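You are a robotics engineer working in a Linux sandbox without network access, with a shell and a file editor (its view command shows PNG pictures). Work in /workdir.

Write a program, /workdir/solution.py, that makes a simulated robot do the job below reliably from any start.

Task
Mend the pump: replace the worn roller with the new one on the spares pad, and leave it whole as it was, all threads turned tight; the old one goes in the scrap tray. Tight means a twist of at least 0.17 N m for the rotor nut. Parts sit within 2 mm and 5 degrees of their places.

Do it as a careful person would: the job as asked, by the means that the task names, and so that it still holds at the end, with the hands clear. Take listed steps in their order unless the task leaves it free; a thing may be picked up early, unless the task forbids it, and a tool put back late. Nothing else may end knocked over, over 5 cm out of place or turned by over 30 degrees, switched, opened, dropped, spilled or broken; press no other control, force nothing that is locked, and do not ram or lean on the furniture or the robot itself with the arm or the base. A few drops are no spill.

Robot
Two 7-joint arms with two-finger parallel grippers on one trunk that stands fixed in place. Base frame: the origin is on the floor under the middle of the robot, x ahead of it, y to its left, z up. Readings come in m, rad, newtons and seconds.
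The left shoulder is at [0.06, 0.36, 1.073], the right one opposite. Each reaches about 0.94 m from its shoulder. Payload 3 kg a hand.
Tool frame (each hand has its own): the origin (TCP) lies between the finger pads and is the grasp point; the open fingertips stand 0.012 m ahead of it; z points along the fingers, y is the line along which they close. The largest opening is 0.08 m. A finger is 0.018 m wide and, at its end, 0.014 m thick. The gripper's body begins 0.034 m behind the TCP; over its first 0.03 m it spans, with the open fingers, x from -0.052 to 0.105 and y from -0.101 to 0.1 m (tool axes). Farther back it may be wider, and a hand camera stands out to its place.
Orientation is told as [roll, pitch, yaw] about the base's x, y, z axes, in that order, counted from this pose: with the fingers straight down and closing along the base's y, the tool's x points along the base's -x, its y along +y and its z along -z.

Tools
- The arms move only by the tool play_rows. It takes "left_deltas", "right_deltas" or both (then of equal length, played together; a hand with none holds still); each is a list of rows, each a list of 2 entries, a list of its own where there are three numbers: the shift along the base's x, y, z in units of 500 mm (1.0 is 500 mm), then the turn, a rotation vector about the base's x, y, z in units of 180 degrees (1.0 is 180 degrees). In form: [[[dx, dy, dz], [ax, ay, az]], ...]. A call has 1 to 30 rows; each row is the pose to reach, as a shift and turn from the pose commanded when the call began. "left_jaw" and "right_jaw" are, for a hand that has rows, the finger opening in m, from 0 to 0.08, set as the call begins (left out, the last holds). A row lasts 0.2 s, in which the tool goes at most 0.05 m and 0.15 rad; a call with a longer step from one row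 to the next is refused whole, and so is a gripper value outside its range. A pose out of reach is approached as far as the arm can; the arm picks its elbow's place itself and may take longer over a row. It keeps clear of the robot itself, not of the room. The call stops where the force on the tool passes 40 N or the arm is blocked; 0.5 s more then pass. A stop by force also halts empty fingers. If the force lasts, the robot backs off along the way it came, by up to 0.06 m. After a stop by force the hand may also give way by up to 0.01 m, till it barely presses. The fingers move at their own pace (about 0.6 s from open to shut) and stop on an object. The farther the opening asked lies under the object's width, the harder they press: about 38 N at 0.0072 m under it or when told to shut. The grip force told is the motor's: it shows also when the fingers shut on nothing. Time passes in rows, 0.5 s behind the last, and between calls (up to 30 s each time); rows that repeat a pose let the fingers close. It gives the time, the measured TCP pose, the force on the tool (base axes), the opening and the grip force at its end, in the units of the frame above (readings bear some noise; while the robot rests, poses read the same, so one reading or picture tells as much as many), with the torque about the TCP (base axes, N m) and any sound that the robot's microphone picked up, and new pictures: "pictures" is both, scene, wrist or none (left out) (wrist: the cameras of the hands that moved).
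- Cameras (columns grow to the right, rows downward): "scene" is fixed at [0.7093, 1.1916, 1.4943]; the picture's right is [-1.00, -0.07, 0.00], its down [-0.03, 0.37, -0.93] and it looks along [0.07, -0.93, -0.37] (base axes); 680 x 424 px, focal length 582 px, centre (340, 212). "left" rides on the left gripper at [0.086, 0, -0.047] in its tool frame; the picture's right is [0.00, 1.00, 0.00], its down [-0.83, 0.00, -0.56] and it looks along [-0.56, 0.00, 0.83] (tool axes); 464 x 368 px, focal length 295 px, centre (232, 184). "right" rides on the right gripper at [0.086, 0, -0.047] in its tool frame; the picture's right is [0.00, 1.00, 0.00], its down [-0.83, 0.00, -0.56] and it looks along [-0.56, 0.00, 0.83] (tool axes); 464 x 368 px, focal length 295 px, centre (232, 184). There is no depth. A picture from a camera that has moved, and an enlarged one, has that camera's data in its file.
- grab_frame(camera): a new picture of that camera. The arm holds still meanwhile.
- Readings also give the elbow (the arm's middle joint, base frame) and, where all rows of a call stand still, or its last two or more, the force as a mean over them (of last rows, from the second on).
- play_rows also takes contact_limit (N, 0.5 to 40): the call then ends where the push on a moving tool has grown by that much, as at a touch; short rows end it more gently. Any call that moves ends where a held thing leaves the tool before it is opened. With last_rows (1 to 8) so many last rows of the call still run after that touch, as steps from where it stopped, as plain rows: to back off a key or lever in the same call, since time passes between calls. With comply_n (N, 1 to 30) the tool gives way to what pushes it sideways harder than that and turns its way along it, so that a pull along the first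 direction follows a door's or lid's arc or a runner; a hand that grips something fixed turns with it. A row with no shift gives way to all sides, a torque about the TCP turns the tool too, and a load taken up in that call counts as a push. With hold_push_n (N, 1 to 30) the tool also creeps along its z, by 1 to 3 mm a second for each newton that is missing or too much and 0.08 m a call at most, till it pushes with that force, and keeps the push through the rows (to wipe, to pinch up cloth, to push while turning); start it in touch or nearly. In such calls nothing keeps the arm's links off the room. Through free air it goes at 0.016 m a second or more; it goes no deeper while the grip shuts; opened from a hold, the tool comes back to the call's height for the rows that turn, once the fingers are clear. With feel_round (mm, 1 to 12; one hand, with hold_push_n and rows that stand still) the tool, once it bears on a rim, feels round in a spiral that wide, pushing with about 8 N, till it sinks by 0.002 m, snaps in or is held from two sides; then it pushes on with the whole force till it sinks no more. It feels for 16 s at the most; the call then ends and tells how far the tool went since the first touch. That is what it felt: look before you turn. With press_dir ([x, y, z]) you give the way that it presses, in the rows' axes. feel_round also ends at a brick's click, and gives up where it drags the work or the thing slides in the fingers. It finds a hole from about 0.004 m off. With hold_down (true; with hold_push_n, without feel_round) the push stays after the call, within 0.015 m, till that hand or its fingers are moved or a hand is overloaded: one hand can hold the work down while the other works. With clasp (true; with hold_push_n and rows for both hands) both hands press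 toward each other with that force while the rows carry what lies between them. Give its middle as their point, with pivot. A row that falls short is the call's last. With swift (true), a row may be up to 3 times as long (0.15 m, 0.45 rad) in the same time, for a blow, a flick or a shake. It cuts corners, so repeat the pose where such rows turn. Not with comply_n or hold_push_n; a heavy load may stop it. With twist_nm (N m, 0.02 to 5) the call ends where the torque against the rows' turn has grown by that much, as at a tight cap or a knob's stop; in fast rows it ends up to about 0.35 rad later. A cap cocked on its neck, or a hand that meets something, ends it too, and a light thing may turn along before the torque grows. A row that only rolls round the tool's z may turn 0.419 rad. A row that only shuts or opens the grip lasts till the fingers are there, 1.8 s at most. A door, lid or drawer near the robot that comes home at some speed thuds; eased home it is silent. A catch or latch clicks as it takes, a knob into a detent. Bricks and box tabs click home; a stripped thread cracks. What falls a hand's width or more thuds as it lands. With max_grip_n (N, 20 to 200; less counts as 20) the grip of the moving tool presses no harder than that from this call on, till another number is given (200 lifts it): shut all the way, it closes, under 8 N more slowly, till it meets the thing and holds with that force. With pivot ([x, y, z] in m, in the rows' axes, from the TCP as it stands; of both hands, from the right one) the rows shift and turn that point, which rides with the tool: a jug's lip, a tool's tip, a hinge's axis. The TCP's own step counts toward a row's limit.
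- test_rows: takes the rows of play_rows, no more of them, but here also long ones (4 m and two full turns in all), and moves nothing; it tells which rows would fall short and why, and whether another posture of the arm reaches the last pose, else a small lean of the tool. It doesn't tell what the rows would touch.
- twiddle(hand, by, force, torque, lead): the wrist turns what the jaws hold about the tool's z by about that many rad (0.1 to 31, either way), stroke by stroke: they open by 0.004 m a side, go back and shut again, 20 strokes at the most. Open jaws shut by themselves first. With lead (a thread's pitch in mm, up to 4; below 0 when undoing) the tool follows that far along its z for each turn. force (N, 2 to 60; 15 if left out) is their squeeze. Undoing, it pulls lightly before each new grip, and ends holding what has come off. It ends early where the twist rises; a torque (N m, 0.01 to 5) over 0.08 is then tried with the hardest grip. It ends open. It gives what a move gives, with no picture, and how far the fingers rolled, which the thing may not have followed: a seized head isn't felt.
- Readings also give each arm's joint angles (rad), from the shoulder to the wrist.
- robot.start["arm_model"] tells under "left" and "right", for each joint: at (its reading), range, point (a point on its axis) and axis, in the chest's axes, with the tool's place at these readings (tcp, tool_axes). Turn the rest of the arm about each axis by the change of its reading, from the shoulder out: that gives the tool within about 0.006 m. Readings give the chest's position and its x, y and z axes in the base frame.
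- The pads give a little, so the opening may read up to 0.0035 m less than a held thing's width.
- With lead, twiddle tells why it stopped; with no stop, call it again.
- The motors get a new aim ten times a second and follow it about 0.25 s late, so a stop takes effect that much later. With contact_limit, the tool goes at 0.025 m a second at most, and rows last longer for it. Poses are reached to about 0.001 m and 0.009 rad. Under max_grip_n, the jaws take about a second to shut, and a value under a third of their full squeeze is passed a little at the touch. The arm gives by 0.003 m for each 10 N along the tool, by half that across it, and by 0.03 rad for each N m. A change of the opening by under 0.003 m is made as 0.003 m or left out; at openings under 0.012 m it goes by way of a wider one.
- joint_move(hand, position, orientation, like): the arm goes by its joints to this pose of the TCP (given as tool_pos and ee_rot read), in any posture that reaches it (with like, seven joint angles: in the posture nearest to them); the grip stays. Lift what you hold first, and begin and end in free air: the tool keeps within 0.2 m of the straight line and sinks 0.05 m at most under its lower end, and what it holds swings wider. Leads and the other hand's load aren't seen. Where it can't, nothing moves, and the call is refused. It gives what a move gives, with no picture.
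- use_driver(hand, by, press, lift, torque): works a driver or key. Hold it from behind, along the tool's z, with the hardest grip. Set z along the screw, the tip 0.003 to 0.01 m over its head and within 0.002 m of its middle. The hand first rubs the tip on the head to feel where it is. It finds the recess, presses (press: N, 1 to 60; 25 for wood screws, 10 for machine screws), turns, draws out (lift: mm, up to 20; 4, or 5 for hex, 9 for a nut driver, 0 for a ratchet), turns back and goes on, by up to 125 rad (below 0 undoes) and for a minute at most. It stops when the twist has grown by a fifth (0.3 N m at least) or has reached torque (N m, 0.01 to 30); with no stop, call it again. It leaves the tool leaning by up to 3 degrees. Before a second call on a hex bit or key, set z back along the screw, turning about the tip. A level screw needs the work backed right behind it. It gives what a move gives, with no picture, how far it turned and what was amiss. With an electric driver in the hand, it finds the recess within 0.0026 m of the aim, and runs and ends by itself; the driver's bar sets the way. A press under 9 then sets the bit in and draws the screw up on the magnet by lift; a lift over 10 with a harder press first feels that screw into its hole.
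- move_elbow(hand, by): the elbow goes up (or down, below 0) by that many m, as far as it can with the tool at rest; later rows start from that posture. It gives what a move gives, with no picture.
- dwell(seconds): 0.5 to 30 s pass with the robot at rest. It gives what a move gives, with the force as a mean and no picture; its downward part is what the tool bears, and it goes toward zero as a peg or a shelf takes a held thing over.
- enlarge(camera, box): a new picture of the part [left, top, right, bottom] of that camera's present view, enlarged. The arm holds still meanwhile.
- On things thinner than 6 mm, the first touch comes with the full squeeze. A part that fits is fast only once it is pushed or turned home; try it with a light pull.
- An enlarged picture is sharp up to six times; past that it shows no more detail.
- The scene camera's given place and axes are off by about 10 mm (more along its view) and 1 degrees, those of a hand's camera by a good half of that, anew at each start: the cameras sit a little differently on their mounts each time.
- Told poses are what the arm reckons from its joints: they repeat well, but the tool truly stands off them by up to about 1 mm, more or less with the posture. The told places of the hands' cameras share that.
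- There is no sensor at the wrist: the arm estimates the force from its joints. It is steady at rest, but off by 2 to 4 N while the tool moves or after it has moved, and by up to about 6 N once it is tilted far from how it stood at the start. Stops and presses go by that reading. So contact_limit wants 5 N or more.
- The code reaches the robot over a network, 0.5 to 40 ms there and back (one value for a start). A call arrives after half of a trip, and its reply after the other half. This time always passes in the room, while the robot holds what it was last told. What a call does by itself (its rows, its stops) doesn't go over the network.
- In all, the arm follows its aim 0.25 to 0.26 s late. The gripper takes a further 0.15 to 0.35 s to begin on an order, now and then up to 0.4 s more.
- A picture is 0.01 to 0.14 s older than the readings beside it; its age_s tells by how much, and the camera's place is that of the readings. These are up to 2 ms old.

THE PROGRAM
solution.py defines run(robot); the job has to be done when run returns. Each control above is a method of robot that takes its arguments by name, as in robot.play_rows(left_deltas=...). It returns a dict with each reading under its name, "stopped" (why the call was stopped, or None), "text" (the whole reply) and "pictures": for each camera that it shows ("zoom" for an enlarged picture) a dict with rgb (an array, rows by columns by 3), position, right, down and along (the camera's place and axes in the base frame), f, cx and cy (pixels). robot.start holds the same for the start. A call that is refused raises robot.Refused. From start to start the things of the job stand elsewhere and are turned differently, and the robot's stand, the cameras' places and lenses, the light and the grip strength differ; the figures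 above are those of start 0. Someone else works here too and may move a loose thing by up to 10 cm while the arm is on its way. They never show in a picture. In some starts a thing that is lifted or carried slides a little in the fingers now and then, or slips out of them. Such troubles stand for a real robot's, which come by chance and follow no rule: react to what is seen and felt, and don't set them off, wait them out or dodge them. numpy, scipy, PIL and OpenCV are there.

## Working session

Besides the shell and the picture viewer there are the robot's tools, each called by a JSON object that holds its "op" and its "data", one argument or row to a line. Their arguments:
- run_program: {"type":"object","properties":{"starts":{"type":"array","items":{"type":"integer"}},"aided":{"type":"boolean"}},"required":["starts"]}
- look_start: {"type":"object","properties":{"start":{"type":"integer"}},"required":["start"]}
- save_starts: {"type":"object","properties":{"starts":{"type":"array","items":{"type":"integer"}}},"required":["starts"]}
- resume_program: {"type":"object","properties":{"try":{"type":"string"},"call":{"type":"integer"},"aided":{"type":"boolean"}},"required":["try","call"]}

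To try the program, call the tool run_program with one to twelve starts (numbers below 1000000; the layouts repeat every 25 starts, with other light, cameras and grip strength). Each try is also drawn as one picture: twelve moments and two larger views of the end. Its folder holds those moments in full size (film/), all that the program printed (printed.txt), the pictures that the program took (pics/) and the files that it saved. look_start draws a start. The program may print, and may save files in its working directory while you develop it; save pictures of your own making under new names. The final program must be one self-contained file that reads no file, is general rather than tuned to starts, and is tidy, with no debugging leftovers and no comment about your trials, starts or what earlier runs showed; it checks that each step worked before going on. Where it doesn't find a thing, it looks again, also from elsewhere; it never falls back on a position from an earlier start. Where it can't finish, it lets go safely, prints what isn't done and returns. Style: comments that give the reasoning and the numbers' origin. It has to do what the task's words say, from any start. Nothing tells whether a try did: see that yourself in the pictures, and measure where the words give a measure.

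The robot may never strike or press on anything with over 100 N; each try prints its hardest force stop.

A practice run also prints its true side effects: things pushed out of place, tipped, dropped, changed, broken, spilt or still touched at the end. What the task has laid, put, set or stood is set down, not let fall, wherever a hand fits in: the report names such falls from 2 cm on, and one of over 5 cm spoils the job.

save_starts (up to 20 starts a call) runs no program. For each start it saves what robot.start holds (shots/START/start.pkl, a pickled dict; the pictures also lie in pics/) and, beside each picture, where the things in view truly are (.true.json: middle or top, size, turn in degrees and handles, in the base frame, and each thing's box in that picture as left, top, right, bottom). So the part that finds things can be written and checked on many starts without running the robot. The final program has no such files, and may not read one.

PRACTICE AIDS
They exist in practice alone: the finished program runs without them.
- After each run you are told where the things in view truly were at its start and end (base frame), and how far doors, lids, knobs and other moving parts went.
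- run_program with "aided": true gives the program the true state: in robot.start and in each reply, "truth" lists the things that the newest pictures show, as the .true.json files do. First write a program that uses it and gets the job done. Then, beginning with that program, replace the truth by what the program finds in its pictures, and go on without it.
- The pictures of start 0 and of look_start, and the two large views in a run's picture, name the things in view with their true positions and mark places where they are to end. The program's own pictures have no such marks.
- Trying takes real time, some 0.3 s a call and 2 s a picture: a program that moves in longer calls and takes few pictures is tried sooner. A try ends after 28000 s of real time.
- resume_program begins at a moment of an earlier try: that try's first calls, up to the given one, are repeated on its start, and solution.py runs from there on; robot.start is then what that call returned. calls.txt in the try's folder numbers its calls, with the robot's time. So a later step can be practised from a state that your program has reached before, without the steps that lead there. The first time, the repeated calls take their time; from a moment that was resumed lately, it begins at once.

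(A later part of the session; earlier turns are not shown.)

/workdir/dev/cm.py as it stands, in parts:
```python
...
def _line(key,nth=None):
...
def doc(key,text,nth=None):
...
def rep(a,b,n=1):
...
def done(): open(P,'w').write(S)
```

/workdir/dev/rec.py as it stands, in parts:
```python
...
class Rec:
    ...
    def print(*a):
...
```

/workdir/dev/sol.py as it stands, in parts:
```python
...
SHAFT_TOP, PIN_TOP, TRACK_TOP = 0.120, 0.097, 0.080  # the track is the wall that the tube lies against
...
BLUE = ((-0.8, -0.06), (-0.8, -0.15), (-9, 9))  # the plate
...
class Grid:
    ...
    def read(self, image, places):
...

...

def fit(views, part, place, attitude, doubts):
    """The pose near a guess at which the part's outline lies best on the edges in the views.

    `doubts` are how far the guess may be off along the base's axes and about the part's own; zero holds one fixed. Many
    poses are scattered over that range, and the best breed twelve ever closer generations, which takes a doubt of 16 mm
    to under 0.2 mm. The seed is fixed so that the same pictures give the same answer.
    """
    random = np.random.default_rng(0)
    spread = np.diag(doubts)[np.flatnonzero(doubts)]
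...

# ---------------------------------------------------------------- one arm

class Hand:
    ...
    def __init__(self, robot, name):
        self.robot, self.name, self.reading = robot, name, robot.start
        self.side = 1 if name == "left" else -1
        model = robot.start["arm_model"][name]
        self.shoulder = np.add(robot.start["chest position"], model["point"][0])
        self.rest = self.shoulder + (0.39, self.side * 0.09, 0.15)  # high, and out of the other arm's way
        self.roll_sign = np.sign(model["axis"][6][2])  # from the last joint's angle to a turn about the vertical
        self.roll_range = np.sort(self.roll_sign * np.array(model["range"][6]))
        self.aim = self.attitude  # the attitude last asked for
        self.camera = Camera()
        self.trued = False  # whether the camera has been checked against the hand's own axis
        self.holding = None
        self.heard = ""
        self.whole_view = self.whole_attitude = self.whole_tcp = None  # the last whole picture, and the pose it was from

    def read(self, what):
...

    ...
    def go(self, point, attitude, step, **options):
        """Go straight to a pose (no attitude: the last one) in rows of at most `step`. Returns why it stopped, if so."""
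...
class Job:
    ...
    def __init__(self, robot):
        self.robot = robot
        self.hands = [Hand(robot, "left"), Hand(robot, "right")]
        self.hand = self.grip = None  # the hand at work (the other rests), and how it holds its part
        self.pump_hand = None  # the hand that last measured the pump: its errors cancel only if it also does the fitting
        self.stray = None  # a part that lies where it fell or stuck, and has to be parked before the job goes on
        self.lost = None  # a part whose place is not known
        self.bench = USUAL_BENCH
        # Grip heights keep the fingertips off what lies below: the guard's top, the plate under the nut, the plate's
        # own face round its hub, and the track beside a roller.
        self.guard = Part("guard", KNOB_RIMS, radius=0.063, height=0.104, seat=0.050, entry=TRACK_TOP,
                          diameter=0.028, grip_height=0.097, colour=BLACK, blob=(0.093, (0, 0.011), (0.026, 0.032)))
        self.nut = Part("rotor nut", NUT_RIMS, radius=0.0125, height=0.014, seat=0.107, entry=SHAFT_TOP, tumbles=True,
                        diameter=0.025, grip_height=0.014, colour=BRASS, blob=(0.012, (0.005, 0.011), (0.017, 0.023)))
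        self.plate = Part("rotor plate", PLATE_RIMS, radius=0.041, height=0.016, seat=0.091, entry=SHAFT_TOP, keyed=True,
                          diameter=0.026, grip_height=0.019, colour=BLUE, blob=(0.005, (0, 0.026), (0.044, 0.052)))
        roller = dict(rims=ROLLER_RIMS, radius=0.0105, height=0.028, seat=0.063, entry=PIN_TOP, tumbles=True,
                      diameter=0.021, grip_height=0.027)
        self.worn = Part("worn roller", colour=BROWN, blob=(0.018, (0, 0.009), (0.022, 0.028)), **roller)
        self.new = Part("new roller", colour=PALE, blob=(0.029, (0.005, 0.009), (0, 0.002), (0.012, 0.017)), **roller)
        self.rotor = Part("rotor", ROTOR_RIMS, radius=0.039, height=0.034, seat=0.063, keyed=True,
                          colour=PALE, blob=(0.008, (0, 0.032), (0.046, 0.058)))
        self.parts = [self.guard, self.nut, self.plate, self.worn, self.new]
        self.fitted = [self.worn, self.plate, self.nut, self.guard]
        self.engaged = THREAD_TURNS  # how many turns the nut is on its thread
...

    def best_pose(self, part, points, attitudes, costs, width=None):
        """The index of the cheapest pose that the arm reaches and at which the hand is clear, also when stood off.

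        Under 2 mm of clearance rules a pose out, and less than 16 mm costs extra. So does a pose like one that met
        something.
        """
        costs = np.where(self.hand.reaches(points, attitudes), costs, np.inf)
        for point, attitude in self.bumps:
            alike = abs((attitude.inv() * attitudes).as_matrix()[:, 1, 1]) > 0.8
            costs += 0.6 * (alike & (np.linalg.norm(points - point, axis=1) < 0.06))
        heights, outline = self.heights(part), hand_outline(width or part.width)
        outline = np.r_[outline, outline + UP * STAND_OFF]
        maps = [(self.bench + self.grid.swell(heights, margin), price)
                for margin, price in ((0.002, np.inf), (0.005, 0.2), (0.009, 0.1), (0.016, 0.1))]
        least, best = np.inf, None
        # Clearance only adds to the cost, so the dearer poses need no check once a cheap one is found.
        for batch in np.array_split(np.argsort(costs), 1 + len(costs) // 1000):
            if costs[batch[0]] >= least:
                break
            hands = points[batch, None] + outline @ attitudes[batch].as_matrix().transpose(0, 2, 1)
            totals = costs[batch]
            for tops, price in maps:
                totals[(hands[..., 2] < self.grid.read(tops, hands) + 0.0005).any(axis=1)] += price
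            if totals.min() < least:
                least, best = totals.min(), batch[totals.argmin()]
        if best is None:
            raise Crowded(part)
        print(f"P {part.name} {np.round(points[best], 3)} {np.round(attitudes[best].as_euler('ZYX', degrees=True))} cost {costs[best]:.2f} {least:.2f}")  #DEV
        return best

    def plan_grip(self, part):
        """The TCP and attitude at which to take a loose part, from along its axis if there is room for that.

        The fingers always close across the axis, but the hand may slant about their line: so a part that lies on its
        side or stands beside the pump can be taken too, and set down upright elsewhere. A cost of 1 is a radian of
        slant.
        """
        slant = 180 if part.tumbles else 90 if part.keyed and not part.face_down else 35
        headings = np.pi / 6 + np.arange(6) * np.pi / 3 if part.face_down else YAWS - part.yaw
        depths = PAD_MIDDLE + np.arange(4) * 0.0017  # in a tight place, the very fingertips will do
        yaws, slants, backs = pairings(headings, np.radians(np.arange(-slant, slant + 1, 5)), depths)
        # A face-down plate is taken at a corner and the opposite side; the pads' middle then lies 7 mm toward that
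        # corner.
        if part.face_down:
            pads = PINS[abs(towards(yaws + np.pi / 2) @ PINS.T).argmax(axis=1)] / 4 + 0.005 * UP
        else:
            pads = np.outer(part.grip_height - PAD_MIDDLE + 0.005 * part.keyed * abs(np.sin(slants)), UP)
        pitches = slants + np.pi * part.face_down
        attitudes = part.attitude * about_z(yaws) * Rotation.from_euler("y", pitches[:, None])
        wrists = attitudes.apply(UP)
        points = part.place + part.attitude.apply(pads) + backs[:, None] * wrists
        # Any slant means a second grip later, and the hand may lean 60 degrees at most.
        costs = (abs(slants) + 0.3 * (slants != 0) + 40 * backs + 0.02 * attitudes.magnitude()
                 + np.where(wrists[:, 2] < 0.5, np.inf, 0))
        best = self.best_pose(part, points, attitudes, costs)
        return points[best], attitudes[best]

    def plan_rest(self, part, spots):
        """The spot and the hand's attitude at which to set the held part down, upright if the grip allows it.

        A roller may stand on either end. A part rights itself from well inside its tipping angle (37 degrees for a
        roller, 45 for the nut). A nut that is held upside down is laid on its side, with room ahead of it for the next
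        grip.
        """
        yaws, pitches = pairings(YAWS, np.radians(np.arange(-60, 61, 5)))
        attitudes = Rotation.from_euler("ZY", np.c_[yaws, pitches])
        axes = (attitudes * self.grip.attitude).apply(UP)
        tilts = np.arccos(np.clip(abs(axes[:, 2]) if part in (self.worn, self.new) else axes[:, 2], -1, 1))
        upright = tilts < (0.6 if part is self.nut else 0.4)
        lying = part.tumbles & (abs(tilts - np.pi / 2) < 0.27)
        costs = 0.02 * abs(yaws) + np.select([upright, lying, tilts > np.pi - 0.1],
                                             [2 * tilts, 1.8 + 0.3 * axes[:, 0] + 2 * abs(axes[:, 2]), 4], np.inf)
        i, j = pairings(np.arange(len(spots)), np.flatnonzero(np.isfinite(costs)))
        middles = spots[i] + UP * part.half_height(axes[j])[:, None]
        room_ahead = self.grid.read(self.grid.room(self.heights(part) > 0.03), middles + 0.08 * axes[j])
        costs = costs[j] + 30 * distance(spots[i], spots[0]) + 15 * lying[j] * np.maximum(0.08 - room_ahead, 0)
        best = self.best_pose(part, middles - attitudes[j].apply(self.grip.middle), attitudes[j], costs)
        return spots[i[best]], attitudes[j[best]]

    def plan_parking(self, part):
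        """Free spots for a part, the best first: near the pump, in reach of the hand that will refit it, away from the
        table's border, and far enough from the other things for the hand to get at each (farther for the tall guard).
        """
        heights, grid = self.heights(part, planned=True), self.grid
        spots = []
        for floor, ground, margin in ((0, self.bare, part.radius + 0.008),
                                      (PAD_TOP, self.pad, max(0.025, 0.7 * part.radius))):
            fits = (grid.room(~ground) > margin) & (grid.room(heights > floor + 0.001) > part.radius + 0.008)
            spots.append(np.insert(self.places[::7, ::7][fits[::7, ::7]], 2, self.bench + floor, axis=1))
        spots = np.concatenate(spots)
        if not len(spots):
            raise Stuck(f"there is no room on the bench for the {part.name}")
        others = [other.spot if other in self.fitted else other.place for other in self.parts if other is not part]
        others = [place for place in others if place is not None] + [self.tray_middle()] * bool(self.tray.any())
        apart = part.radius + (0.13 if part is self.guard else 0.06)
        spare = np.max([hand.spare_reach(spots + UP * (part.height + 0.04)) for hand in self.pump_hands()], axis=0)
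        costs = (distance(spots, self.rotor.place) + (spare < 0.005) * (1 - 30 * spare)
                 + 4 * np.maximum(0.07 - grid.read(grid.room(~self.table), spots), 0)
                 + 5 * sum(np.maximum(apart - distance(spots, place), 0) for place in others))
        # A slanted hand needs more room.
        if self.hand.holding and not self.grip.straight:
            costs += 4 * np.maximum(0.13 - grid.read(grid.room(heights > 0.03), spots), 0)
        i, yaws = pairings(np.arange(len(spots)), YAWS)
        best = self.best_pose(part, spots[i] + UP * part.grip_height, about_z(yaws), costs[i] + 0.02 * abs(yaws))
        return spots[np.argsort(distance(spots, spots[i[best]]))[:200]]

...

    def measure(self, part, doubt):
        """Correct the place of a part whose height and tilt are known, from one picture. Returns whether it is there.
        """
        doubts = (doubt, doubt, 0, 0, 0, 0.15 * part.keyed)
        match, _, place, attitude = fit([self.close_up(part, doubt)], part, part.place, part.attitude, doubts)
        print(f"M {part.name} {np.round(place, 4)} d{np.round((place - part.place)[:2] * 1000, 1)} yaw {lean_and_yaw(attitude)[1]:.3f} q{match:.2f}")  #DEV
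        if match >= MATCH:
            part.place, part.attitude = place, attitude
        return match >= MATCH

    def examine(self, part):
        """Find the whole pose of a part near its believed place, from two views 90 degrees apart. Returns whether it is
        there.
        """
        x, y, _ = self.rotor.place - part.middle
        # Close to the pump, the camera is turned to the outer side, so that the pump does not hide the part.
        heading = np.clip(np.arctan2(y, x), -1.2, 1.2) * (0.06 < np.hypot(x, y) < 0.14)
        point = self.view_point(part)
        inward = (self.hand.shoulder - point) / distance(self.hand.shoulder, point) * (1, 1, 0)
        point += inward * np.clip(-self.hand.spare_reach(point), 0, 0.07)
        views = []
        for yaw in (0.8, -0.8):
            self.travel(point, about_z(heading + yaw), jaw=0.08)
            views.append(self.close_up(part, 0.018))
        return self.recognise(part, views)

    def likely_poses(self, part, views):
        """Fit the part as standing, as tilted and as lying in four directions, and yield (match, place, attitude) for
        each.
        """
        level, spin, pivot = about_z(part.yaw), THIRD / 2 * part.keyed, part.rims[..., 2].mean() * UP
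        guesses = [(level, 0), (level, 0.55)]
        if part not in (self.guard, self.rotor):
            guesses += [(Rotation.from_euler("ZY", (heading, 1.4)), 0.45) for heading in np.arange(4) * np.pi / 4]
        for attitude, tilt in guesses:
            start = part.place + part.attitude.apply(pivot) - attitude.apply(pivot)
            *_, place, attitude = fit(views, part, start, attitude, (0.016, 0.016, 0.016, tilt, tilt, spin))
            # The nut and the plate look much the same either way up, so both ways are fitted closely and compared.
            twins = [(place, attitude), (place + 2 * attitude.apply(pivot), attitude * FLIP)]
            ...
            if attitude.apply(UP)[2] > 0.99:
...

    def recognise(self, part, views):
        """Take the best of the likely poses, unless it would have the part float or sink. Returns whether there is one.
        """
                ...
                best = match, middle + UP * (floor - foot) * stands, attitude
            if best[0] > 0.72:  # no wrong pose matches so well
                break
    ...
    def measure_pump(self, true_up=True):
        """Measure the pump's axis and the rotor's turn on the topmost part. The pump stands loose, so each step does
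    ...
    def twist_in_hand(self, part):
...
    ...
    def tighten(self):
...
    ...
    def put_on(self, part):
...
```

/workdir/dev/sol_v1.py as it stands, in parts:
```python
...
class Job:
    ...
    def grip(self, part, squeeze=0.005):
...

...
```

```bash
cd /workdir && sed -n 1200,1650p solution.py
```

```text
        # At first, what lies near its last place is preferred.
        if part is self.lost and not earlier:
            scores /= 1 + distance(places, part.place) / 0.2
        found = []
        while len(found) < 5 and scores.any():
            found.append(np.r_[grid.peak(scores.max(axis=0)), feet[scores.max(axis=(1, 2)).argmax()]])
            scores[:, distance(places, found[-1]) < 0.025] = 0
        return found

    def search(self, part):
        """Look for a part round its last place, then over one half of the bench, then over the other."""
        self.lost, last = part, part.place
        views = [self.look_from(self.at(last - (0.05, 0, 0), 0.3), yaw) for yaw in (-1, 0, 1)]
        earlier, tried = {}, []
        for hand in (None, *sorted(self.hands, key=lambda hand: hand.side * (self.origin[1] - last[1]))):
            if hand:
                earlier.update(zip(self.look_round(hand), self.first_views[hand]))
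            for place in self.candidates(part, views + list(earlier), earlier) + [self.seat_of(part), last]:
                if all(np.linalg.norm(place - other) > 0.012 for other in tried):
                    tried.append(place)
                    part.place, part.attitude = place, about_z(part.yaw)
                    self.choose_hand(place)
                    if self.examine(part):
                        self.lost = None
                        return
        part.place = last
        raise Stuck(f"the {part.name} is not to be found")

    def measure_pump(self, true_up=True):
        """Measure the pump's axis and the rotor's turn on the topmost part. The pump stands loose, so each step does
        this anew.

        Once for each hand, it is also measured with the hand turned half round. An error of the camera's mount turns
        with the hand, so half of the difference is that error.
        """
        hand = self.hand
        top = next((part for part in (self.guard, self.nut, self.plate) if part in self.fitted), self.rotor)
        yaw, places = wrap(self.rotor.yaw, THIRD), []
        for turn in [np.pi] * (true_up and not hand.trued) + [0]:
            self.travel(self.view_point(top), about_z(yaw + turn), jaw=0.08)
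            if not self.measure(top, 0.014):
                if not self.examine(top):
                    self.search(top)
                self.place_pump(top.place, (top if top.keyed else self.rotor).yaw)
                raise Mishap("the pump is not quite where it was")
            places.append(top.place)
        if len(places) == 2:
            error = (hand.whole_attitude * hand.attitude.inv()).apply(places[0] - places[1]) / 2
            hand.camera.mount[:3] += hand.whole_view.told_axes.inv().apply(error)
            hand.trued = True
        self.place_pump(np.mean(places, axis=0), (top if top.keyed else self.rotor).yaw)
        self.pump_hand = hand

    # ------------------------------------------------------------ handling parts

    def gauge(self, part, doubt=0.012, force=10):
        """Feel the height of a part's top with the fingers nearly shut, after pressing on it with this force."""
        hand, top = self.hand, part.place + UP * (part.height + FINGERTIP)
        self.travel(top + UP * doubt, hand.aim, jaw=0.012)
        if hand.feel_to(top - UP * doubt):
            hand.press(force)
        level = hand.tcp[2] - FINGERTIP
        hand.move(top + UP * doubt)
        return level

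    def close_on(self, part, opening=0.0):
        """Shut the fingers, and check by their opening that they hold the part: the pads give by up to 3.5 mm."""
        hand = self.hand
        hand.set_jaws(opening)
        if not (part.width - 0.004 < hand.read("finger_gap") < part.width + 0.003 and hand.read("finger_force") > 5):
            self.release(part)
            raise Mishap(f"the fingers missed the {part.name}")

    def release(self, part):
        self.hand.holding = None
        self.hand.set_jaws(part.width + JAW_MARGIN)

    def pick(self, part):
        """Take a part off the pump or up from where it lies."""
        if part not in self.fitted:
            # By leaning the hand, an arm gains about 7 cm of reach; only beyond that is the other one called.
            if self.hand.spare_reach(part.place + UP * part.grip_height) < -0.07:
                self.choose_hand(part.place)
            if part is self.lost or not self.examine(part):
                self.search(part)
        hand = self.hand
        # A nut that has dropped back onto the shaft may have caught the thread again, so it is undone like a fitted
        # one.
        if part is self.nut and distance(part.place, self.rotor.place) < 0.004:
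            return self.unscrew()
        if part in self.fitted:
            point, attitude = part.place + UP * part.grip_height, about_z(wrap(self.rotor.yaw, np.pi))
        else:
            point, attitude = self.plan_grip(part)
        back, offset = attitude.apply(UP), point - part.place
        self.travel(point + back * STAND_OFF, attitude, jaw=part.width + JAW_MARGIN)
        # Someone may have moved it meanwhile. But if this look fails twice where the part has just been seen from
        # above, then it is this look that is at fault, as in deep shade.
        if not self.measure(part, 0.005) and np.linalg.norm(part.middle - self.missed_at) > 0.003:
            self.missed_at = part.middle
            raise Mishap(f"the {part.name} is no longer where it was")
        point = part.place + offset
        hand.settle(point + back * (FINGERTIP + 0.011))
        if hand.feel_to(point, force=10) and np.linalg.norm(hand.tcp - point) > 0.003:
            raise Bumped(f"the fingers met something at the {part.name}")
        self.close_on(part)
        self.take(part, point)

    def take(self, part, point):
        """Note how the gripped part sits in the hand, and lift it: straight off its pin or shaft, if it is on one."""
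        hand = self.hand
        hand.holding = part
        self.grip = Grip(hand.aim.inv().apply(part.middle - point), hand.aim.inv() * part.attitude)
        if part is self.stray:
            self.stray = None
        if part in self.fitted:
            self.fitted.remove(part)
            hand.move(self.at(hand.tcp, part.entry + 0.004 + part.grip_height))
        self.rise()

    def set_down(self, part, spots):
        """Lower the held part until it touches, and only then let go."""
        spot, attitude = self.plan_rest(part, spots)
        hand, resting = self.hand, attitude * self.grip.attitude
        middle = spot + UP * part.half_height(resting.apply(UP))
        point = middle - attitude.apply(self.grip.middle)
        self.travel(point + UP * 0.018, attitude)
        hand.feel_to(point - UP * 0.008)
        if hand.tcp[2] > point[2] + 0.013:
            raise Bumped(f"the {part.name} did not come to rest where it should")
        if resting.apply(UP)[2] > 0.9:
            middle, resting = spot + UP * part.height / 2, about_z(lean_and_yaw(resting)[1])
        part.put(middle, resting)
        part.spot = None
        self.release(part)
        self.rise()

    def hand_over(self, part):
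        """Turn a face-down plate over: one hand holds it up on edge, and the other takes it by its hub from behind."""
        giver, taker = sorted(self.hands, key=lambda hand: hand is not self.hand)
        meeting = self.at((self.rotor.place[0] - 0.15, 0), 0.32)  # between the shoulders, well above everything
        facing = Rotation.from_euler("x", -giver.side * np.pi / 2)
        giver.move(np.r_[giver.tcp[:2], meeting[2]])
        giver.move(meeting, facing)
        giver.settle(meeting)
        middle, attitude = meeting + facing.apply(self.grip.middle), facing * self.grip.attitude
        axis = attitude.apply(UP)
        point = middle + axis * (part.grip_height - part.height / 2)
        crosswise = Rotation.from_euler("ZYZ", (np.arctan2(axis[1], axis[0]), np.pi / 2, np.pi))
        taker.move(point + axis * 0.07, crosswise, jaw=part.diameter + JAW_MARGIN)
        taker.settle(point + axis * 0.025)
        taker.feel_to(point, force=10)
        self.hand, giver.holding = taker, None
        part.put(middle, attitude)
        self.take(part, point)
        try:
            taker.set_jaws(0)
        finally:
            giver.set_jaws(0.08)
            giver.move(meeting - axis * 0.06)
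            self.withdraw(giver)

    def park(self, part):
        if part.face_down:
            self.hand_over(part)
        self.set_down(part, self.plan_parking(part))

    def twist_in_hand(self, part):
        """How the held plate is turned against the hand. It may turn as the fingers shut, and its holes allow under 2
        degrees.
        """
        hand, attitude = self.hand, self.hand.attitude * self.grip.attitude
        place = hand.tcp - UP * part.grip_height
        match, _, _, fitted = fit([hand.look_at(place, 0.05)], part, place, attitude, (0.004, 0.004, 0.007, 0, 0, 0.2))
        return wrap(lean_and_yaw(fitted if match >= MATCH else attitude)[1] - hand.yaw)

    def lower_onto_pump(self, part, attitude):
        """Bring the held part down onto its pin or shaft, by feel.

        A push of 12 N lets the chamfers draw it in. The nut gets that only while it stands on the shaft's tip, not
        once it has met the thread. A part that stops over 1 cm short has missed.
        """
        hand, seated = self.hand, self.seat_of(part) + UP * (part.height / 2 - self.grip.middle[2])
        above = seated + UP * (part.entry + self.bench - self.seat_of(part)[2] + 0.01)
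        self.travel(above, attitude)
        if part.keyed:
            attitude = about_z(hand.yaw + wrap(self.rotor.yaw - self.twist_in_hand(part) - hand.yaw, THIRD))
        hand.settle(above, attitude)
        for _ in range(3):
            if not hand.feel_to(seated - UP * 0.006):
                raise Mishap(f"the {part.name} met nothing at its seat")
            touched = hand.tcp[2]
            if part is not self.nut or touched > seated[2] + 0.003:
                hand.press(12)
            if hand.tcp[2] < seated[2] + 0.002 or hand.tcp[2] > touched - 0.001:
                break
        # If the roller still stands on top of its pin, the hand feels round for the bore.
        if hand.tcp[2] > seated[2] + 0.01 and part is self.new:
            hand.press(12, feel_round=3)
        if hand.tcp[2] > seated[2] + 0.01:
            raise Mishap(f"the {part.name} stopped {(hand.tcp[2] - seated[2]) * 1000:.0f} mm short of its seat")

    def let_go_on_pump(self, part):
        self.release(part)
        self.fitted.append(part)
        self.place_pump(self.rotor.place, self.rotor.yaw)

    def check_seated(self, part):
        """Feel whether a fitted part stands at its height, within the 2 mm that the job allows.

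        The guard snaps in under some 24 N. Until then it stands only 1 mm proud, so without the sound of the snap its
        height has to be nearly exact. A roller would be just as high beside its pin, so it is also looked at.
        """
        hand = self.hand
        proud = self.gauge(part, force=30 if part is self.guard else 10) - self.bench - part.seat - part.height
        if part is self.guard:
            fault = abs(proud) > (0.0018 if "snap" in hand.heard else 0.0005)
        else:
            fault = abs(proud) > 0.0018
        if part is self.new and not fault:
            self.measure_pump()
            fault = not self.measure(part, 0.004) or distance(part.place, self.seat_of(part)) > 0.003
        if fault:
            self.fitted.remove(part)
            self.stray, part.place = part, part.place + UP * proud
            raise Mishap(f"the {part.name} is not home on its seat")

    # ------------------------------------------------------------ the nut's thread

    def comes_free(self):
        """Pull the gripped nut by 3 mm. A free nut follows; on its thread, only the arm gives, by under 1 mm."""
        start = self.hand.tcp[2]
        self.hand.shift(0.003, 2)
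        free = self.hand.tcp[2] - start > 0.0015
        self.hand.shift(-0.003, 2)
        return free

    def grip_nut(self, roll, opening=0.0):
        """Wind the open hand to this angle of the wrist, and take the nut where it stands on the shaft."""
        hand, nut = self.hand, self.nut
        nut.place, nut.attitude = self.seat_of(nut), about_z(0)
        point = nut.place + UP * nut.grip_height
        if np.linalg.norm(hand.tcp - point) > 0.008:
            self.travel(point + UP * (FINGERTIP + 0.008), about_z(0), jaw=nut.width + JAW_MARGIN)
            hand.move(point, contact_limit=10)
        hand.roll(roll - hand.wrist_roll, 0)
        hand.settle(point)
        self.close_on(nut, opening)
        return point

    def unscrew(self):
        """Undo the nut in strokes of the wrist's whole range, rising with the thread, until it comes free."""
        low, high = self.hand.roll_range + (0.2, -0.2)
        for _ in range(2 * THREAD_TURNS + 3):
            point = self.grip_nut(low)
            turns = min((high - low) / (2 * np.pi), self.engaged)
            self.hand.roll(high - low, turns * PITCH)
            self.engaged -= turns
            if self.engaged <= 0 and self.comes_free():
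                return self.take(self.nut, point)
            self.release(self.nut)
        raise Stuck("the rotor nut does not come off")

    def start_thread(self):
        """Set the nut on the shaft and give it one stroke, then check by a pull that it has caught."""
        hand, nut = self.hand, self.nut
        low, high = hand.roll_range + (0.2, -0.2)
        self.engaged = 0
        self.travel(self.at(self.rotor.place, 0.16), about_z(0))
        hand.roll(high - hand.wrist_roll, 0)
        self.lower_onto_pump(nut, hand.aim)
        hand.shift(-0.001)  # a light push, so that the thread takes
        turns = (high - low) / (2 * np.pi)
        hand.roll(low - high, -turns * PITCH)
        if self.comes_free():
            raise Mishap("the rotor nut did not take the thread")
        self.engaged = turns
        self.let_go_on_pump(nut)

    def tighten(self):
        """Run the nut down with a light grip to half a turn short of its seat, then turn it tight.

        The torque reading is uncertain by as much as the 0.17 N m that is asked, so the fingers serve as a slipping
        clutch: at their full 32 to 45 N they slip on the nut at about 0.01 N m per newton, which is twice that and does
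        the thread no harm. After each such stroke, a short slow one checks that the nut resists; it has to do so twice
        running.
        """
        hand, nut = self.hand, self.nut
        low, high = hand.roll_range + (0.2, -0.2)
        while self.engaged < THREAD_TURNS - 0.6:
            turns = min((high - low) / (2 * np.pi), THREAD_TURNS - 0.5 - self.engaged)
            self.grip_nut(high, nut.width - 0.004)
            hand.roll(-2 * np.pi * turns, -turns * PITCH)
            self.release(nut)
            self.engaged += turns
        resisted = False
        for _ in range(8):
            self.grip_nut(high - 0.8)
            hand.roll(-2.8, 0, step=0.1)
            self.release(nut)
            self.close_on(nut)
            stopped = hand.roll(-0.7, 0, step=0.05, twist_nm=0.25)
            self.release(nut)
            self.engaged = THREAD_TURNS
            if resisted and stopped:
                return
            resisted = bool(stopped)
        raise Mishap("the rotor nut does not come tight")

    # ------------------------------------------------------------ the steps

    def take_off(self, part):
        if part in self.fitted:
            self.choose_hand(self.rotor.place, self.pump_hands())
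            self.measure_pump()
            self.pick(part)
            self.park(part)

    def spot_worn_roller(self):
        """Name the rotor's turn so that its first pin is the one that carries the brown, scored roller."""
        view = self.look_from(self.at(self.rotor.place - (0.03, 0, 0), 0.2))
        grid = Grid(self.rotor.place, (0.16, 0.16), 0.001)
        wear = grid.read(likeness([view], grid, self.worn, self.worn.place[2]), self.pins())
        self.place_pump(self.rotor.place, self.rotor.yaw + THIRD * wear.argmax())

    def scrap_worn(self):
        """Stand the worn roller in the middle of the tray, and look that it is there."""
        worn = self.worn
        self.find_tray()
        if worn in self.fitted:
            self.choose_hand(self.tray_middle(), self.pump_hands())
            self.measure_pump()
            self.spot_worn_roller()
        self.pick(worn)
        self.set_down(worn, self.tray_middle()[None])
        self.find_tray()
        if not (self.examine(worn) and self.grid.read(self.grid.room(~self.tray), worn.middle) > 0.008):
            raise Mishap("the worn roller is not in the scrap tray")

    def put_on(self, part):
        """Fit a part. It has to be held straight, by the hand that measured the pump; any other grip only serves to
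        park it.
        """
        if part not in self.fitted:
            self.choose_hand(part.place, self.pump_hands())
            self.measure_pump()
            self.pick(part)
            if not (self.grip.straight and self.hand is self.pump_hand):
                raise Mishap(f"the {part.name} has to be set down and taken squarely")
            self.hand.heard = ""
            if part is self.nut:
                self.start_thread()
            else:
                yaw = wrap(self.rotor.yaw, np.pi)
                # The plate and the guard go back turned as they were; if the wrist can't do that, a third of a turn on
                # is the same.
                if not part.tumbles:
                    yaw = wrap(self.rotor.yaw, THIRD) - lean_and_yaw(self.grip.attitude)[1]
                    if not self.hand.reaches(self.seat_of(part) + UP * part.grip_height, about_z(yaw)):
                        yaw = wrap(yaw, THIRD)
                self.lower_onto_pump(part, about_z(yaw))
                self.let_go_on_pump(part)
        if part is self.nut:
            self.tighten()
        self.check_seated(part)

    def drag_clear(self, part):
        """Pull a part that lies too close to something 4 cm into the open, with the fingertips pressed on its top."""
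        room = self.grid.room((self.heights(part) > part.middle[2] - self.bench) | ~self.table)
        way = max(0.04 * towards(YAWS),
                  key=lambda way: self.grid.read(room, part.middle + np.outer((0.2, 0.5, 1), way)).sum())
        yaws, pitches = pairings(YAWS, np.radians(np.arange(-40, 41, 10)))
        attitudes = Rotation.from_euler("ZY", np.c_[yaws, pitches])
        points = np.r_[part.middle[:2], part.top] + FINGERTIP * attitudes.apply(UP)
        best = self.best_pose(part, points, attitudes, abs(pitches) + 0.02 * abs(yaws), width=0.002)
        self.travel(points[best] + UP * 0.015, attitudes[best], jaw=0.012)
        self.hand.feel_to(points[best] - UP * 0.015)
        self.hand.go(self.hand.tcp + way, None, 0.004, hold_push_n=7)
        self.rise()
        part.place = part.place + way * 0.7  # it lags behind the fingers

    def recover(self, mishap):
        """Get back to a state from which any step can begin: the hand empty and high, and every loose part parked."""
        hand = self.hand
        if isinstance(mishap, Bumped):
            self.bumps.append((hand.tcp, hand.attitude))
        if isinstance(mishap, Slipped):
            self.stray = self.lost = part = hand.holding
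            self.release(part)
            part.place, part.attitude = self.at(hand.tcp, 0), about_z(0 if part.face_down else part.yaw)
        self.rise()
        if isinstance(mishap, Crowded) and not hand.holding:
            self.drag_clear(mishap.part)
        if self.stray and not self.hand.holding:
            self.pick(self.stray)
        if self.hand.holding:
            self.park(self.hand.holding)

    def attempt(self, step, *arguments):
        """Do a step, recovering after each mishap. A dropped part can take several attempts to stand upright again."""
        mishap = None
        for _ in range(12):
            try:
                if mishap:
                    self.recover(mishap)
                return step(*arguments)
            except Mishap as error:
                print(f"Trying again: {error}.")
                mishap = error
        raise Stuck(str(mishap))

    def stand_clear(self):
        """Set down whatever is still held, over the table, and draw the hand back."""
        hand = self.hand or self.hands[0]
        try:
            if hand.holding:
                nearest = self.grid.peak(np.where(self.table, -distance(self.places, hand.tcp), -np.inf))
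                hand.move(np.r_[nearest, hand.tcp[2]])
                hand.go(self.at(nearest, 0), None, 0.005, contact_limit=7)
                self.release(hand.holding)
            self.withdraw(hand)
        except (Mishap, self.robot.Refused) as reason:
            hand.holding = None
            print(f"The hand could not be drawn back: {reason}.")

    def steps(self):
        return [("find the pump and the things round it", self.survey),
                ("take the guard off", self.take_off, self.guard),
                ("undo the rotor nut", self.take_off, self.nut),
                ("take the rotor plate off", self.take_off, self.plate),
                ("put the worn roller in the scrap tray", self.scrap_worn),
                ("fit the new roller", self.put_on, self.new),
                ("refit the rotor plate", self.put_on, self.plate),
                ("refit and tighten the rotor nut", self.put_on, self.nut),
                ("refit the guard", self.put_on, self.guard)]


def run(robot):
    job = Job(robot)
    steps = job.steps()
    try:
        while steps:
            job.attempt(*steps[0][1:])
            steps.pop(0)
        print("The pump is mended.")
    except Exception as reason:  # whatever stops the job, the hand must not be left holding a part
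        print(f"Stopped: {reason}. Not done: {'; '.join(step[0] for step in steps)}.")
    job.stand_clear()
```

```bash
cd /workdir && cat dev/cm.py dev/mk.sh; awk 'length>120{print FILENAME": "FNR": "length}' solution.py; grep -n -i -E "trial|start[s ]|earlier run|debug|seed" solution.py | grep -v "robot.start"; python3 -m pyflakes solution.py 2>&1 | head; grep -n "#DEV" dev/sol.py
```

```text
import re, textwrap
P='/workdir/dev/sol.py'
S=open(P).read()
W=120
def _line(key,nth=None):
    L=S.split('\n'); hits=[i for i,l in enumerate(L) if l.strip().startswith(key)]
    assert len(hits)==1 or (nth is not None and hits),(key,len(hits))
    return L,hits[nth or 0]
def doc(key,text,nth=None):
    global S
    L,i=_line(key,nth); ind=' '*(len(L[i])-len(L[i].lstrip())+4)
    paras=[' '.join(p.split()) for p in text.strip().split('\n\n')]
    if len(paras)==1 and len(ind+paras[0])+6<=W: new=[ind+'"""'+paras[0]+'"""']
    else:
        new=[]
        for k,p in enumerate(paras): new+=textwrap.wrap(('"""' if k==0 else '')+p,W,initial_indent=ind,subsequent_indent=ind,break_on_hyphens=False)+['']
        new[-1]=ind+'"""'
    if key.startswith('class') and L[i+1].strip(): new.append('')
    L[i+1:i+1]=new; S='\n'.join(L)
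def note(key,text,nth=None):
    global S
    L,i=_line(key,nth); ind=' '*(len(L[i])-len(L[i].lstrip()))+'# '
    L[i:i]=textwrap.wrap(' '.join(text.split()),W,initial_indent=ind,subsequent_indent=ind,break_on_hyphens=False); S='\n'.join(L)
def tail(key,text,nth=None):
    global S
    L,i=_line(key,nth); L[i]+='  # '+text; S='\n'.join(L)
    if len(L[i])>W+4: print('long',L[i])
def rep(a,b,n=1):
    global S
    assert S.count(a)==n,(a,S.count(a)); S=S.replace(a,b)
def done(): open(P,'w').write(S)
#!/bin/bash
# dev/mk.sh [final | SAB-dict [REPLAY-tuple]]
cd /workdir
if [ "$1" = final ]; then grep -v '#DEV' dev/sol.py > solution.py; else cat dev/sol.py dev/rec.py | sed "s/^SAB=None/SAB=${1:-None}/; s/^REPLAY=None/REPLAY=${2:-None}/" > solution.py; fi
python3 -c "import solution"
solution.py: 587: 121
solution.py: 661: 121
solution.py: 774: 121
solution.py: 784: 121
525:    to under 0.2 mm. The seed is fixed so that the same pictures give the same answer.
532:    def posed(trials):
533:        changes = trials @ spread
540:    trials = random.uniform(-1, 1, (700 * len(spread), len(spread)))
542:    for scatter in len(trials) ** (-1 / len(spread)) * 0.75 ** np.arange(12):
543:        step, own, length = contrasts(*posed(trials), np.clip(scatter * extent, 0.00025 * len(views), size / 10))
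547:        best = trials[ranking[:len(trials) // 100 + 10]]
550:        trials = np.r_[best, children]
1139:            start = part.place + part.attitude.apply(pivot) - attitude.apply(pivot)
1431:        start = self.hand.tcp[2]
1433:        free = self.hand.tcp[2] - start > 0.0015
python3.13: No module named pyflakes
829:            print("UNWIND", hand.read("joint angles"))  #DEV
1018:        print(f"P {part.name} {np.round(points[best], 3)} {np.round(attitudes[best].as_euler('ZYX', degrees=True))} cost {costs[best]:.2f} {least:.2f}")  #DEV
1112:        print(f"M {part.name} {np.round(place, 4)} d{np.round((place - part.place)[:2] * 1000, 1)} yaw {lean_and_yaw(attitude)[1]:.3f} q{match:.2f}")  #DEV
1149:            self.last_log.append("/".join(f"{100 * t.match:.0f}:{t.evidence:.0f}" for t in twins))  #DEV
1161:        self.last_log = []  #DEV
1174:        print(f"E {part.name}", *self.last_log, middle is not None and (np.round(middle, 4), np.round(attitude.apply(UP), 2)))  #DEV
1212:            print(f"C {part.name} {np.round(found[-1], 3)} {scores.max():.2f}")  #DEV
1255:            print("true", np.round(error * 1000, 2))  #DEV
1270:        print(f"G {part.name} {level:.4f} {hand.reading.get('heard')}")  #DEV
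1279:            print("gap", hand.read("finger_gap"), hand.read("finger_force"))  #DEV
1384:        print(f"H {np.degrees(lean_and_yaw(attitude.inv() * fitted)[1]):.1f} {np.round((_ - place) * 1000, 1)} q{match:.2f}")  #DEV
1405:            print(f"L {part.name} {(touched - seated[2]) * 1000:.1f} {(hand.tcp[2] - seated[2]) * 1000:.1f}")  #DEV
1411:            print("FEEL", hand.reading["stopped"], hand.tcp - seated)  #DEV
1447:        print(f"pull {(self.hand.tcp[2] - start) * 1000:.1f} {self.hand.read('wrist_force')[2]}")  #DEV
1516:            print(f"T {0:.2f} {stopped[:60]} f{hand.read('finger_force')} {hand.read('torque')[2]}")  #DEV
1538:        print("W", np.round(wear, 2))  #DEV
1655:    robot.job = job  #DEV
1659:            robot.tag = steps[0][0]  #DEV
1664:        if not isinstance(reason, (Stuck, robot.Refused)): raise  #DEV
```

```bash
cd /workdir && cp dev/sol.py dev/sol_c1.py && cat > /tmp/e.py <<'EOF'
exec(open('/workdir/dev/cm.py').read())
import ast
def redoc(key,text,nth=None):
    global S
    L,i=_line(key,nth)
    assert L[i+1].strip().startswith('"""'),key
    j=i+1
    if L[j].count('"""')<2:
        j+=1
        while '"""' not in L[j]: j+=1
    del L[i+1:j+1]; S='\n'.join(L); doc(key,text,nth)
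redoc('def measure(',"Correct a part's place from one picture, its height and tilt being known. Returns whether it is there.")
redoc('def examine(',"Find a part's whole pose near its believed place, from two views 90 degrees apart, if it is there.")
redoc('def likely_poses(',"Yield (match, place, attitude) for the part as standing, as tilted and as lying in four directions.")
redoc('def recognise(',"Take the best likely pose in which the part neither floats nor sinks. Returns whether there is one.")
redoc('def plan_grip(',"""The TCP and attitude at which to take a loose part, from along its axis if there is room for that.

The fingers always close across the axis, but the hand may slant about their line: so a part that lies on its side or stands beside the pump can be taken too, and set down upright elsewhere. Costs are in radians of slant.""")
redoc('def plan_rest(',"""The spot and the hand's attitude at which to set the held part down, upright if the grip allows it.

A roller may stand on either end. A part rights itself from well inside its tipping angle (37 degrees for a roller, 45 for the nut). An upside-down nut is laid on its side, with room ahead of it for the next grip.""")
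redoc('def plan_parking(',"""Free spots for a part, the best first.

A good spot is near the pump, in reach of the hand that will refit the part, away from the table's border, and far enough from the other things for the hand to get at each (farther for the tall guard).""")
redoc('def measure_pump(',"""Measure the pump's axis and the rotor's turn on the topmost part. It stands loose, so each step does so.

Once for each hand, it is also measured with the hand turned half round. An error of the camera's mount turns with the hand, so half of the difference is that error.""")
redoc('def twist_in_hand(',"The held plate's turn against the hand: the grip may twist it, and its holes allow under 2 degrees.")
redoc('def put_on(',"Fit a part. It must be held straight, by the hand that measured the pump; any other grip only parks it.")
redoc('def best_pose(',"""The index of the cheapest pose that the arm reaches and at which the hand is clear, also when stood off.

Under 2 mm of clearance rules a pose out. Under 16 mm costs extra, as does a pose like one that met something.""")
redoc('def tighten(',"""Run the nut down with a light grip to half a turn short of its seat, then turn it tight.

The torque reading is uncertain by as much as the 0.17 N m that is asked, so the fingers serve as a slipping clutch: at their full 32 to 45 N they slip on the nut at about 0.01 N m per newton, which is twice that and does the thread no harm. After each such stroke a short, slow one checks that the nut resists, and the nut counts as tight once it has done so twice running.""")
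redoc('def go(',"Go straight to a pose (no attitude: the last one) in rows of at most `step`. Returns what stopped it.")
rep("""        # A face-down plate is taken at a corner and the opposite side; the pads' middle then lies 7 mm toward that
        # corner.
""","""        # A face-down plate is taken at a corner and the opposite side, which puts the pads 7 mm toward that corner.
""")
rep("""        # A nut that has dropped back onto the shaft may have caught the thread again, so it is undone like a fitted
        # one.
""","""        # A nut that has dropped back onto the shaft may have caught the thread again, so it has to be undone.
""")
rep("""                # The plate and the guard go back turned as they were; if the wrist can't do that, a third of a turn on
                # is the same.
""","""                # The plate and the guard go back turned as they were, or a third of a turn on if the wrist needs it.
""")
rep("# no wrong pose matches so well","# most of the outline fits, so the other poses need no trying")
rep("# the last whole picture, and the pose it was from","# the last whole picture, and where it was taken"[:0]+"# the last whole picture and its pose")
rep("# the hand that last measured the pump: its errors cancel only if it also does the fitting","# the hand that last measured the pump: its errors cancel only if it does the fitting")
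rep("""seat=0.091, entry=SHAFT_TOP, keyed=True,
                          diameter=0.026, grip_height=0.019, colour=BLUE, blob=(0.005, (0, 0.026), (0.044, 0.052)))""",
"""seat=0.091, entry=SHAFT_TOP,
                          diameter=0.026, grip_height=0.019, colour=BLUE, blob=(0.005, (0, 0.026), (0.044, 0.052)),
                          keyed=True)""")
# "guesses" says more plainly what the rows of this array are
a=S.index('def fit(views'); b=S.index('# ---------------------------------------------------------------- one arm')
S=S[:a]+S[a:b].replace('trials','guesses')+S[b:]
done()
EOF
python3 /tmp/e.py && dev/mk.sh final && awk 'length>120{print FILENAME": "FNR": "length": "$0}' solution.py; diff <(grep -v '#DEV' dev/sol_c1.py) solution.py | grep '^>'
```

```text
>     def posed(guesses):
>         changes = guesses @ spread
>     guesses = random.uniform(-1, 1, (700 * len(spread), len(spread)))
>     for scatter in len(guesses) ** (-1 / len(spread)) * 0.75 ** np.arange(12):
>         step, own, length = contrasts(*posed(guesses), np.clip(scatter * extent, 0.00025 * len(views), size / 10))
>         best = guesses[ranking[:len(guesses) // 100 + 10]]
>         guesses = np.r_[best, children]
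>         self.whole_view = self.whole_attitude = self.whole_tcp = None  # the last whole picture and its pose
>         """Go straight to a pose (no attitude: the last one) in rows of at most `step`. Returns what stopped it."""
>         self.pump_hand = None  # the hand that last measured the pump: its errors cancel only if it does the fitting
>         self.plate = Part("rotor plate", PLATE_RIMS, radius=0.041, height=0.016, seat=0.091, entry=SHAFT_TOP,
>                           diameter=0.026, grip_height=0.019, colour=BLUE, blob=(0.005, (0, 0.026), (0.044, 0.052)),
>                           keyed=True)
>         Under 2 mm of clearance rules a pose out. Under 16 mm costs extra, as does a pose like one that met something.
>         side or stands beside the pump can be taken too, and set down upright elsewhere. Costs are in radians of slant.
>         # A face-down plate is taken at a corner and the opposite side, which puts the pads 7 mm toward that corner.
>         roller, 45 for the nut). An upside-down nut is laid on its side, with room ahead of it for the next grip.
>         """Free spots for a part, the best first.
> 
>         A good spot is near the pump, in reach of the hand that will refit the part, away from the table's border, and
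>         far enough from the other things for the hand to get at each (farther for the tall guard).
>         """Correct a part's place from one picture, its height and tilt being known. Returns whether it is there."""
>         """Find a part's whole pose near its believed place, from two views 90 degrees apart, if it is there."""
>         """Yield (match, place, attitude) for the part as standing, as tilted and as lying in four directions."""
>         """Take the best likely pose in which the part neither floats nor sinks. Returns whether there is one."""
>             if best[0] > 0.72:  # most of the outline fits, so the other poses need no trying
>         """Measure the pump's axis and the rotor's turn on the topmost part. It stands loose, so each step does so.
>         # A nut that has dropped back onto the shaft may have caught the thread again, so it has to be undone.
>         """The held plate's turn against the hand: the grip may twist it, and its holes allow under 2 degrees."""
>         the thread no harm. After each such stroke a short, slow one checks that the nut resists, and the nut counts as
>         tight once it has done so twice running.
>         """Fit a part. It must be held straight, by the hand that measured the pump; any other grip only parks it."""
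>                 # The plate and the guard go back turned as they were, or a third of a turn on if the wrist needs it.
```

```bash
cd /workdir && python3 - <<'EOF'
import ast,re,collections
S=open('solution.py').read(); T=ast.parse(S)
names=collections.Counter(re.findall(r'[A-Za-z_]\w*',S))
for n in ast.walk(T):
    if isinstance(n,(ast.FunctionDef,ast.ClassDef)) and names[n.name]<2: print('unused def',n.name)
    if isinstance(n,ast.Name) and isinstance(n.ctx,ast.Store) and names[n.id]<2: print('unused name',n.id,n.lineno)
    if isinstance(n,ast.Attribute) and isinstance(n.ctx,ast.Store) and names[n.attr]<2: print('unused attr',n.attr)
for f in ast.walk(T):
    if isinstance(f,ast.FunctionDef):
        st={n.id for n in ast.walk(f) if isinstance(n,ast.Name) and isinstance(n.ctx,ast.Store)}|{a.arg for a in f.args.args}
        ld={n.id for n in ast.walk(f) if isinstance(n,ast.Name) and isinstance(n.ctx,ast.Load)}
        u=st-ld-{'_','self'}
        if u: print(f.name,u)
EOF
grep -n -E "open\(|truth|pickle|import os|DEV" solution.py; md5sum solution.py
```

```text
unused def run
497:    # Blurred in step with the gap, so that a pose that is only near the truth already feels the edge.
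7045cc88670eb1145ad96f7de6504392  solution.py
```

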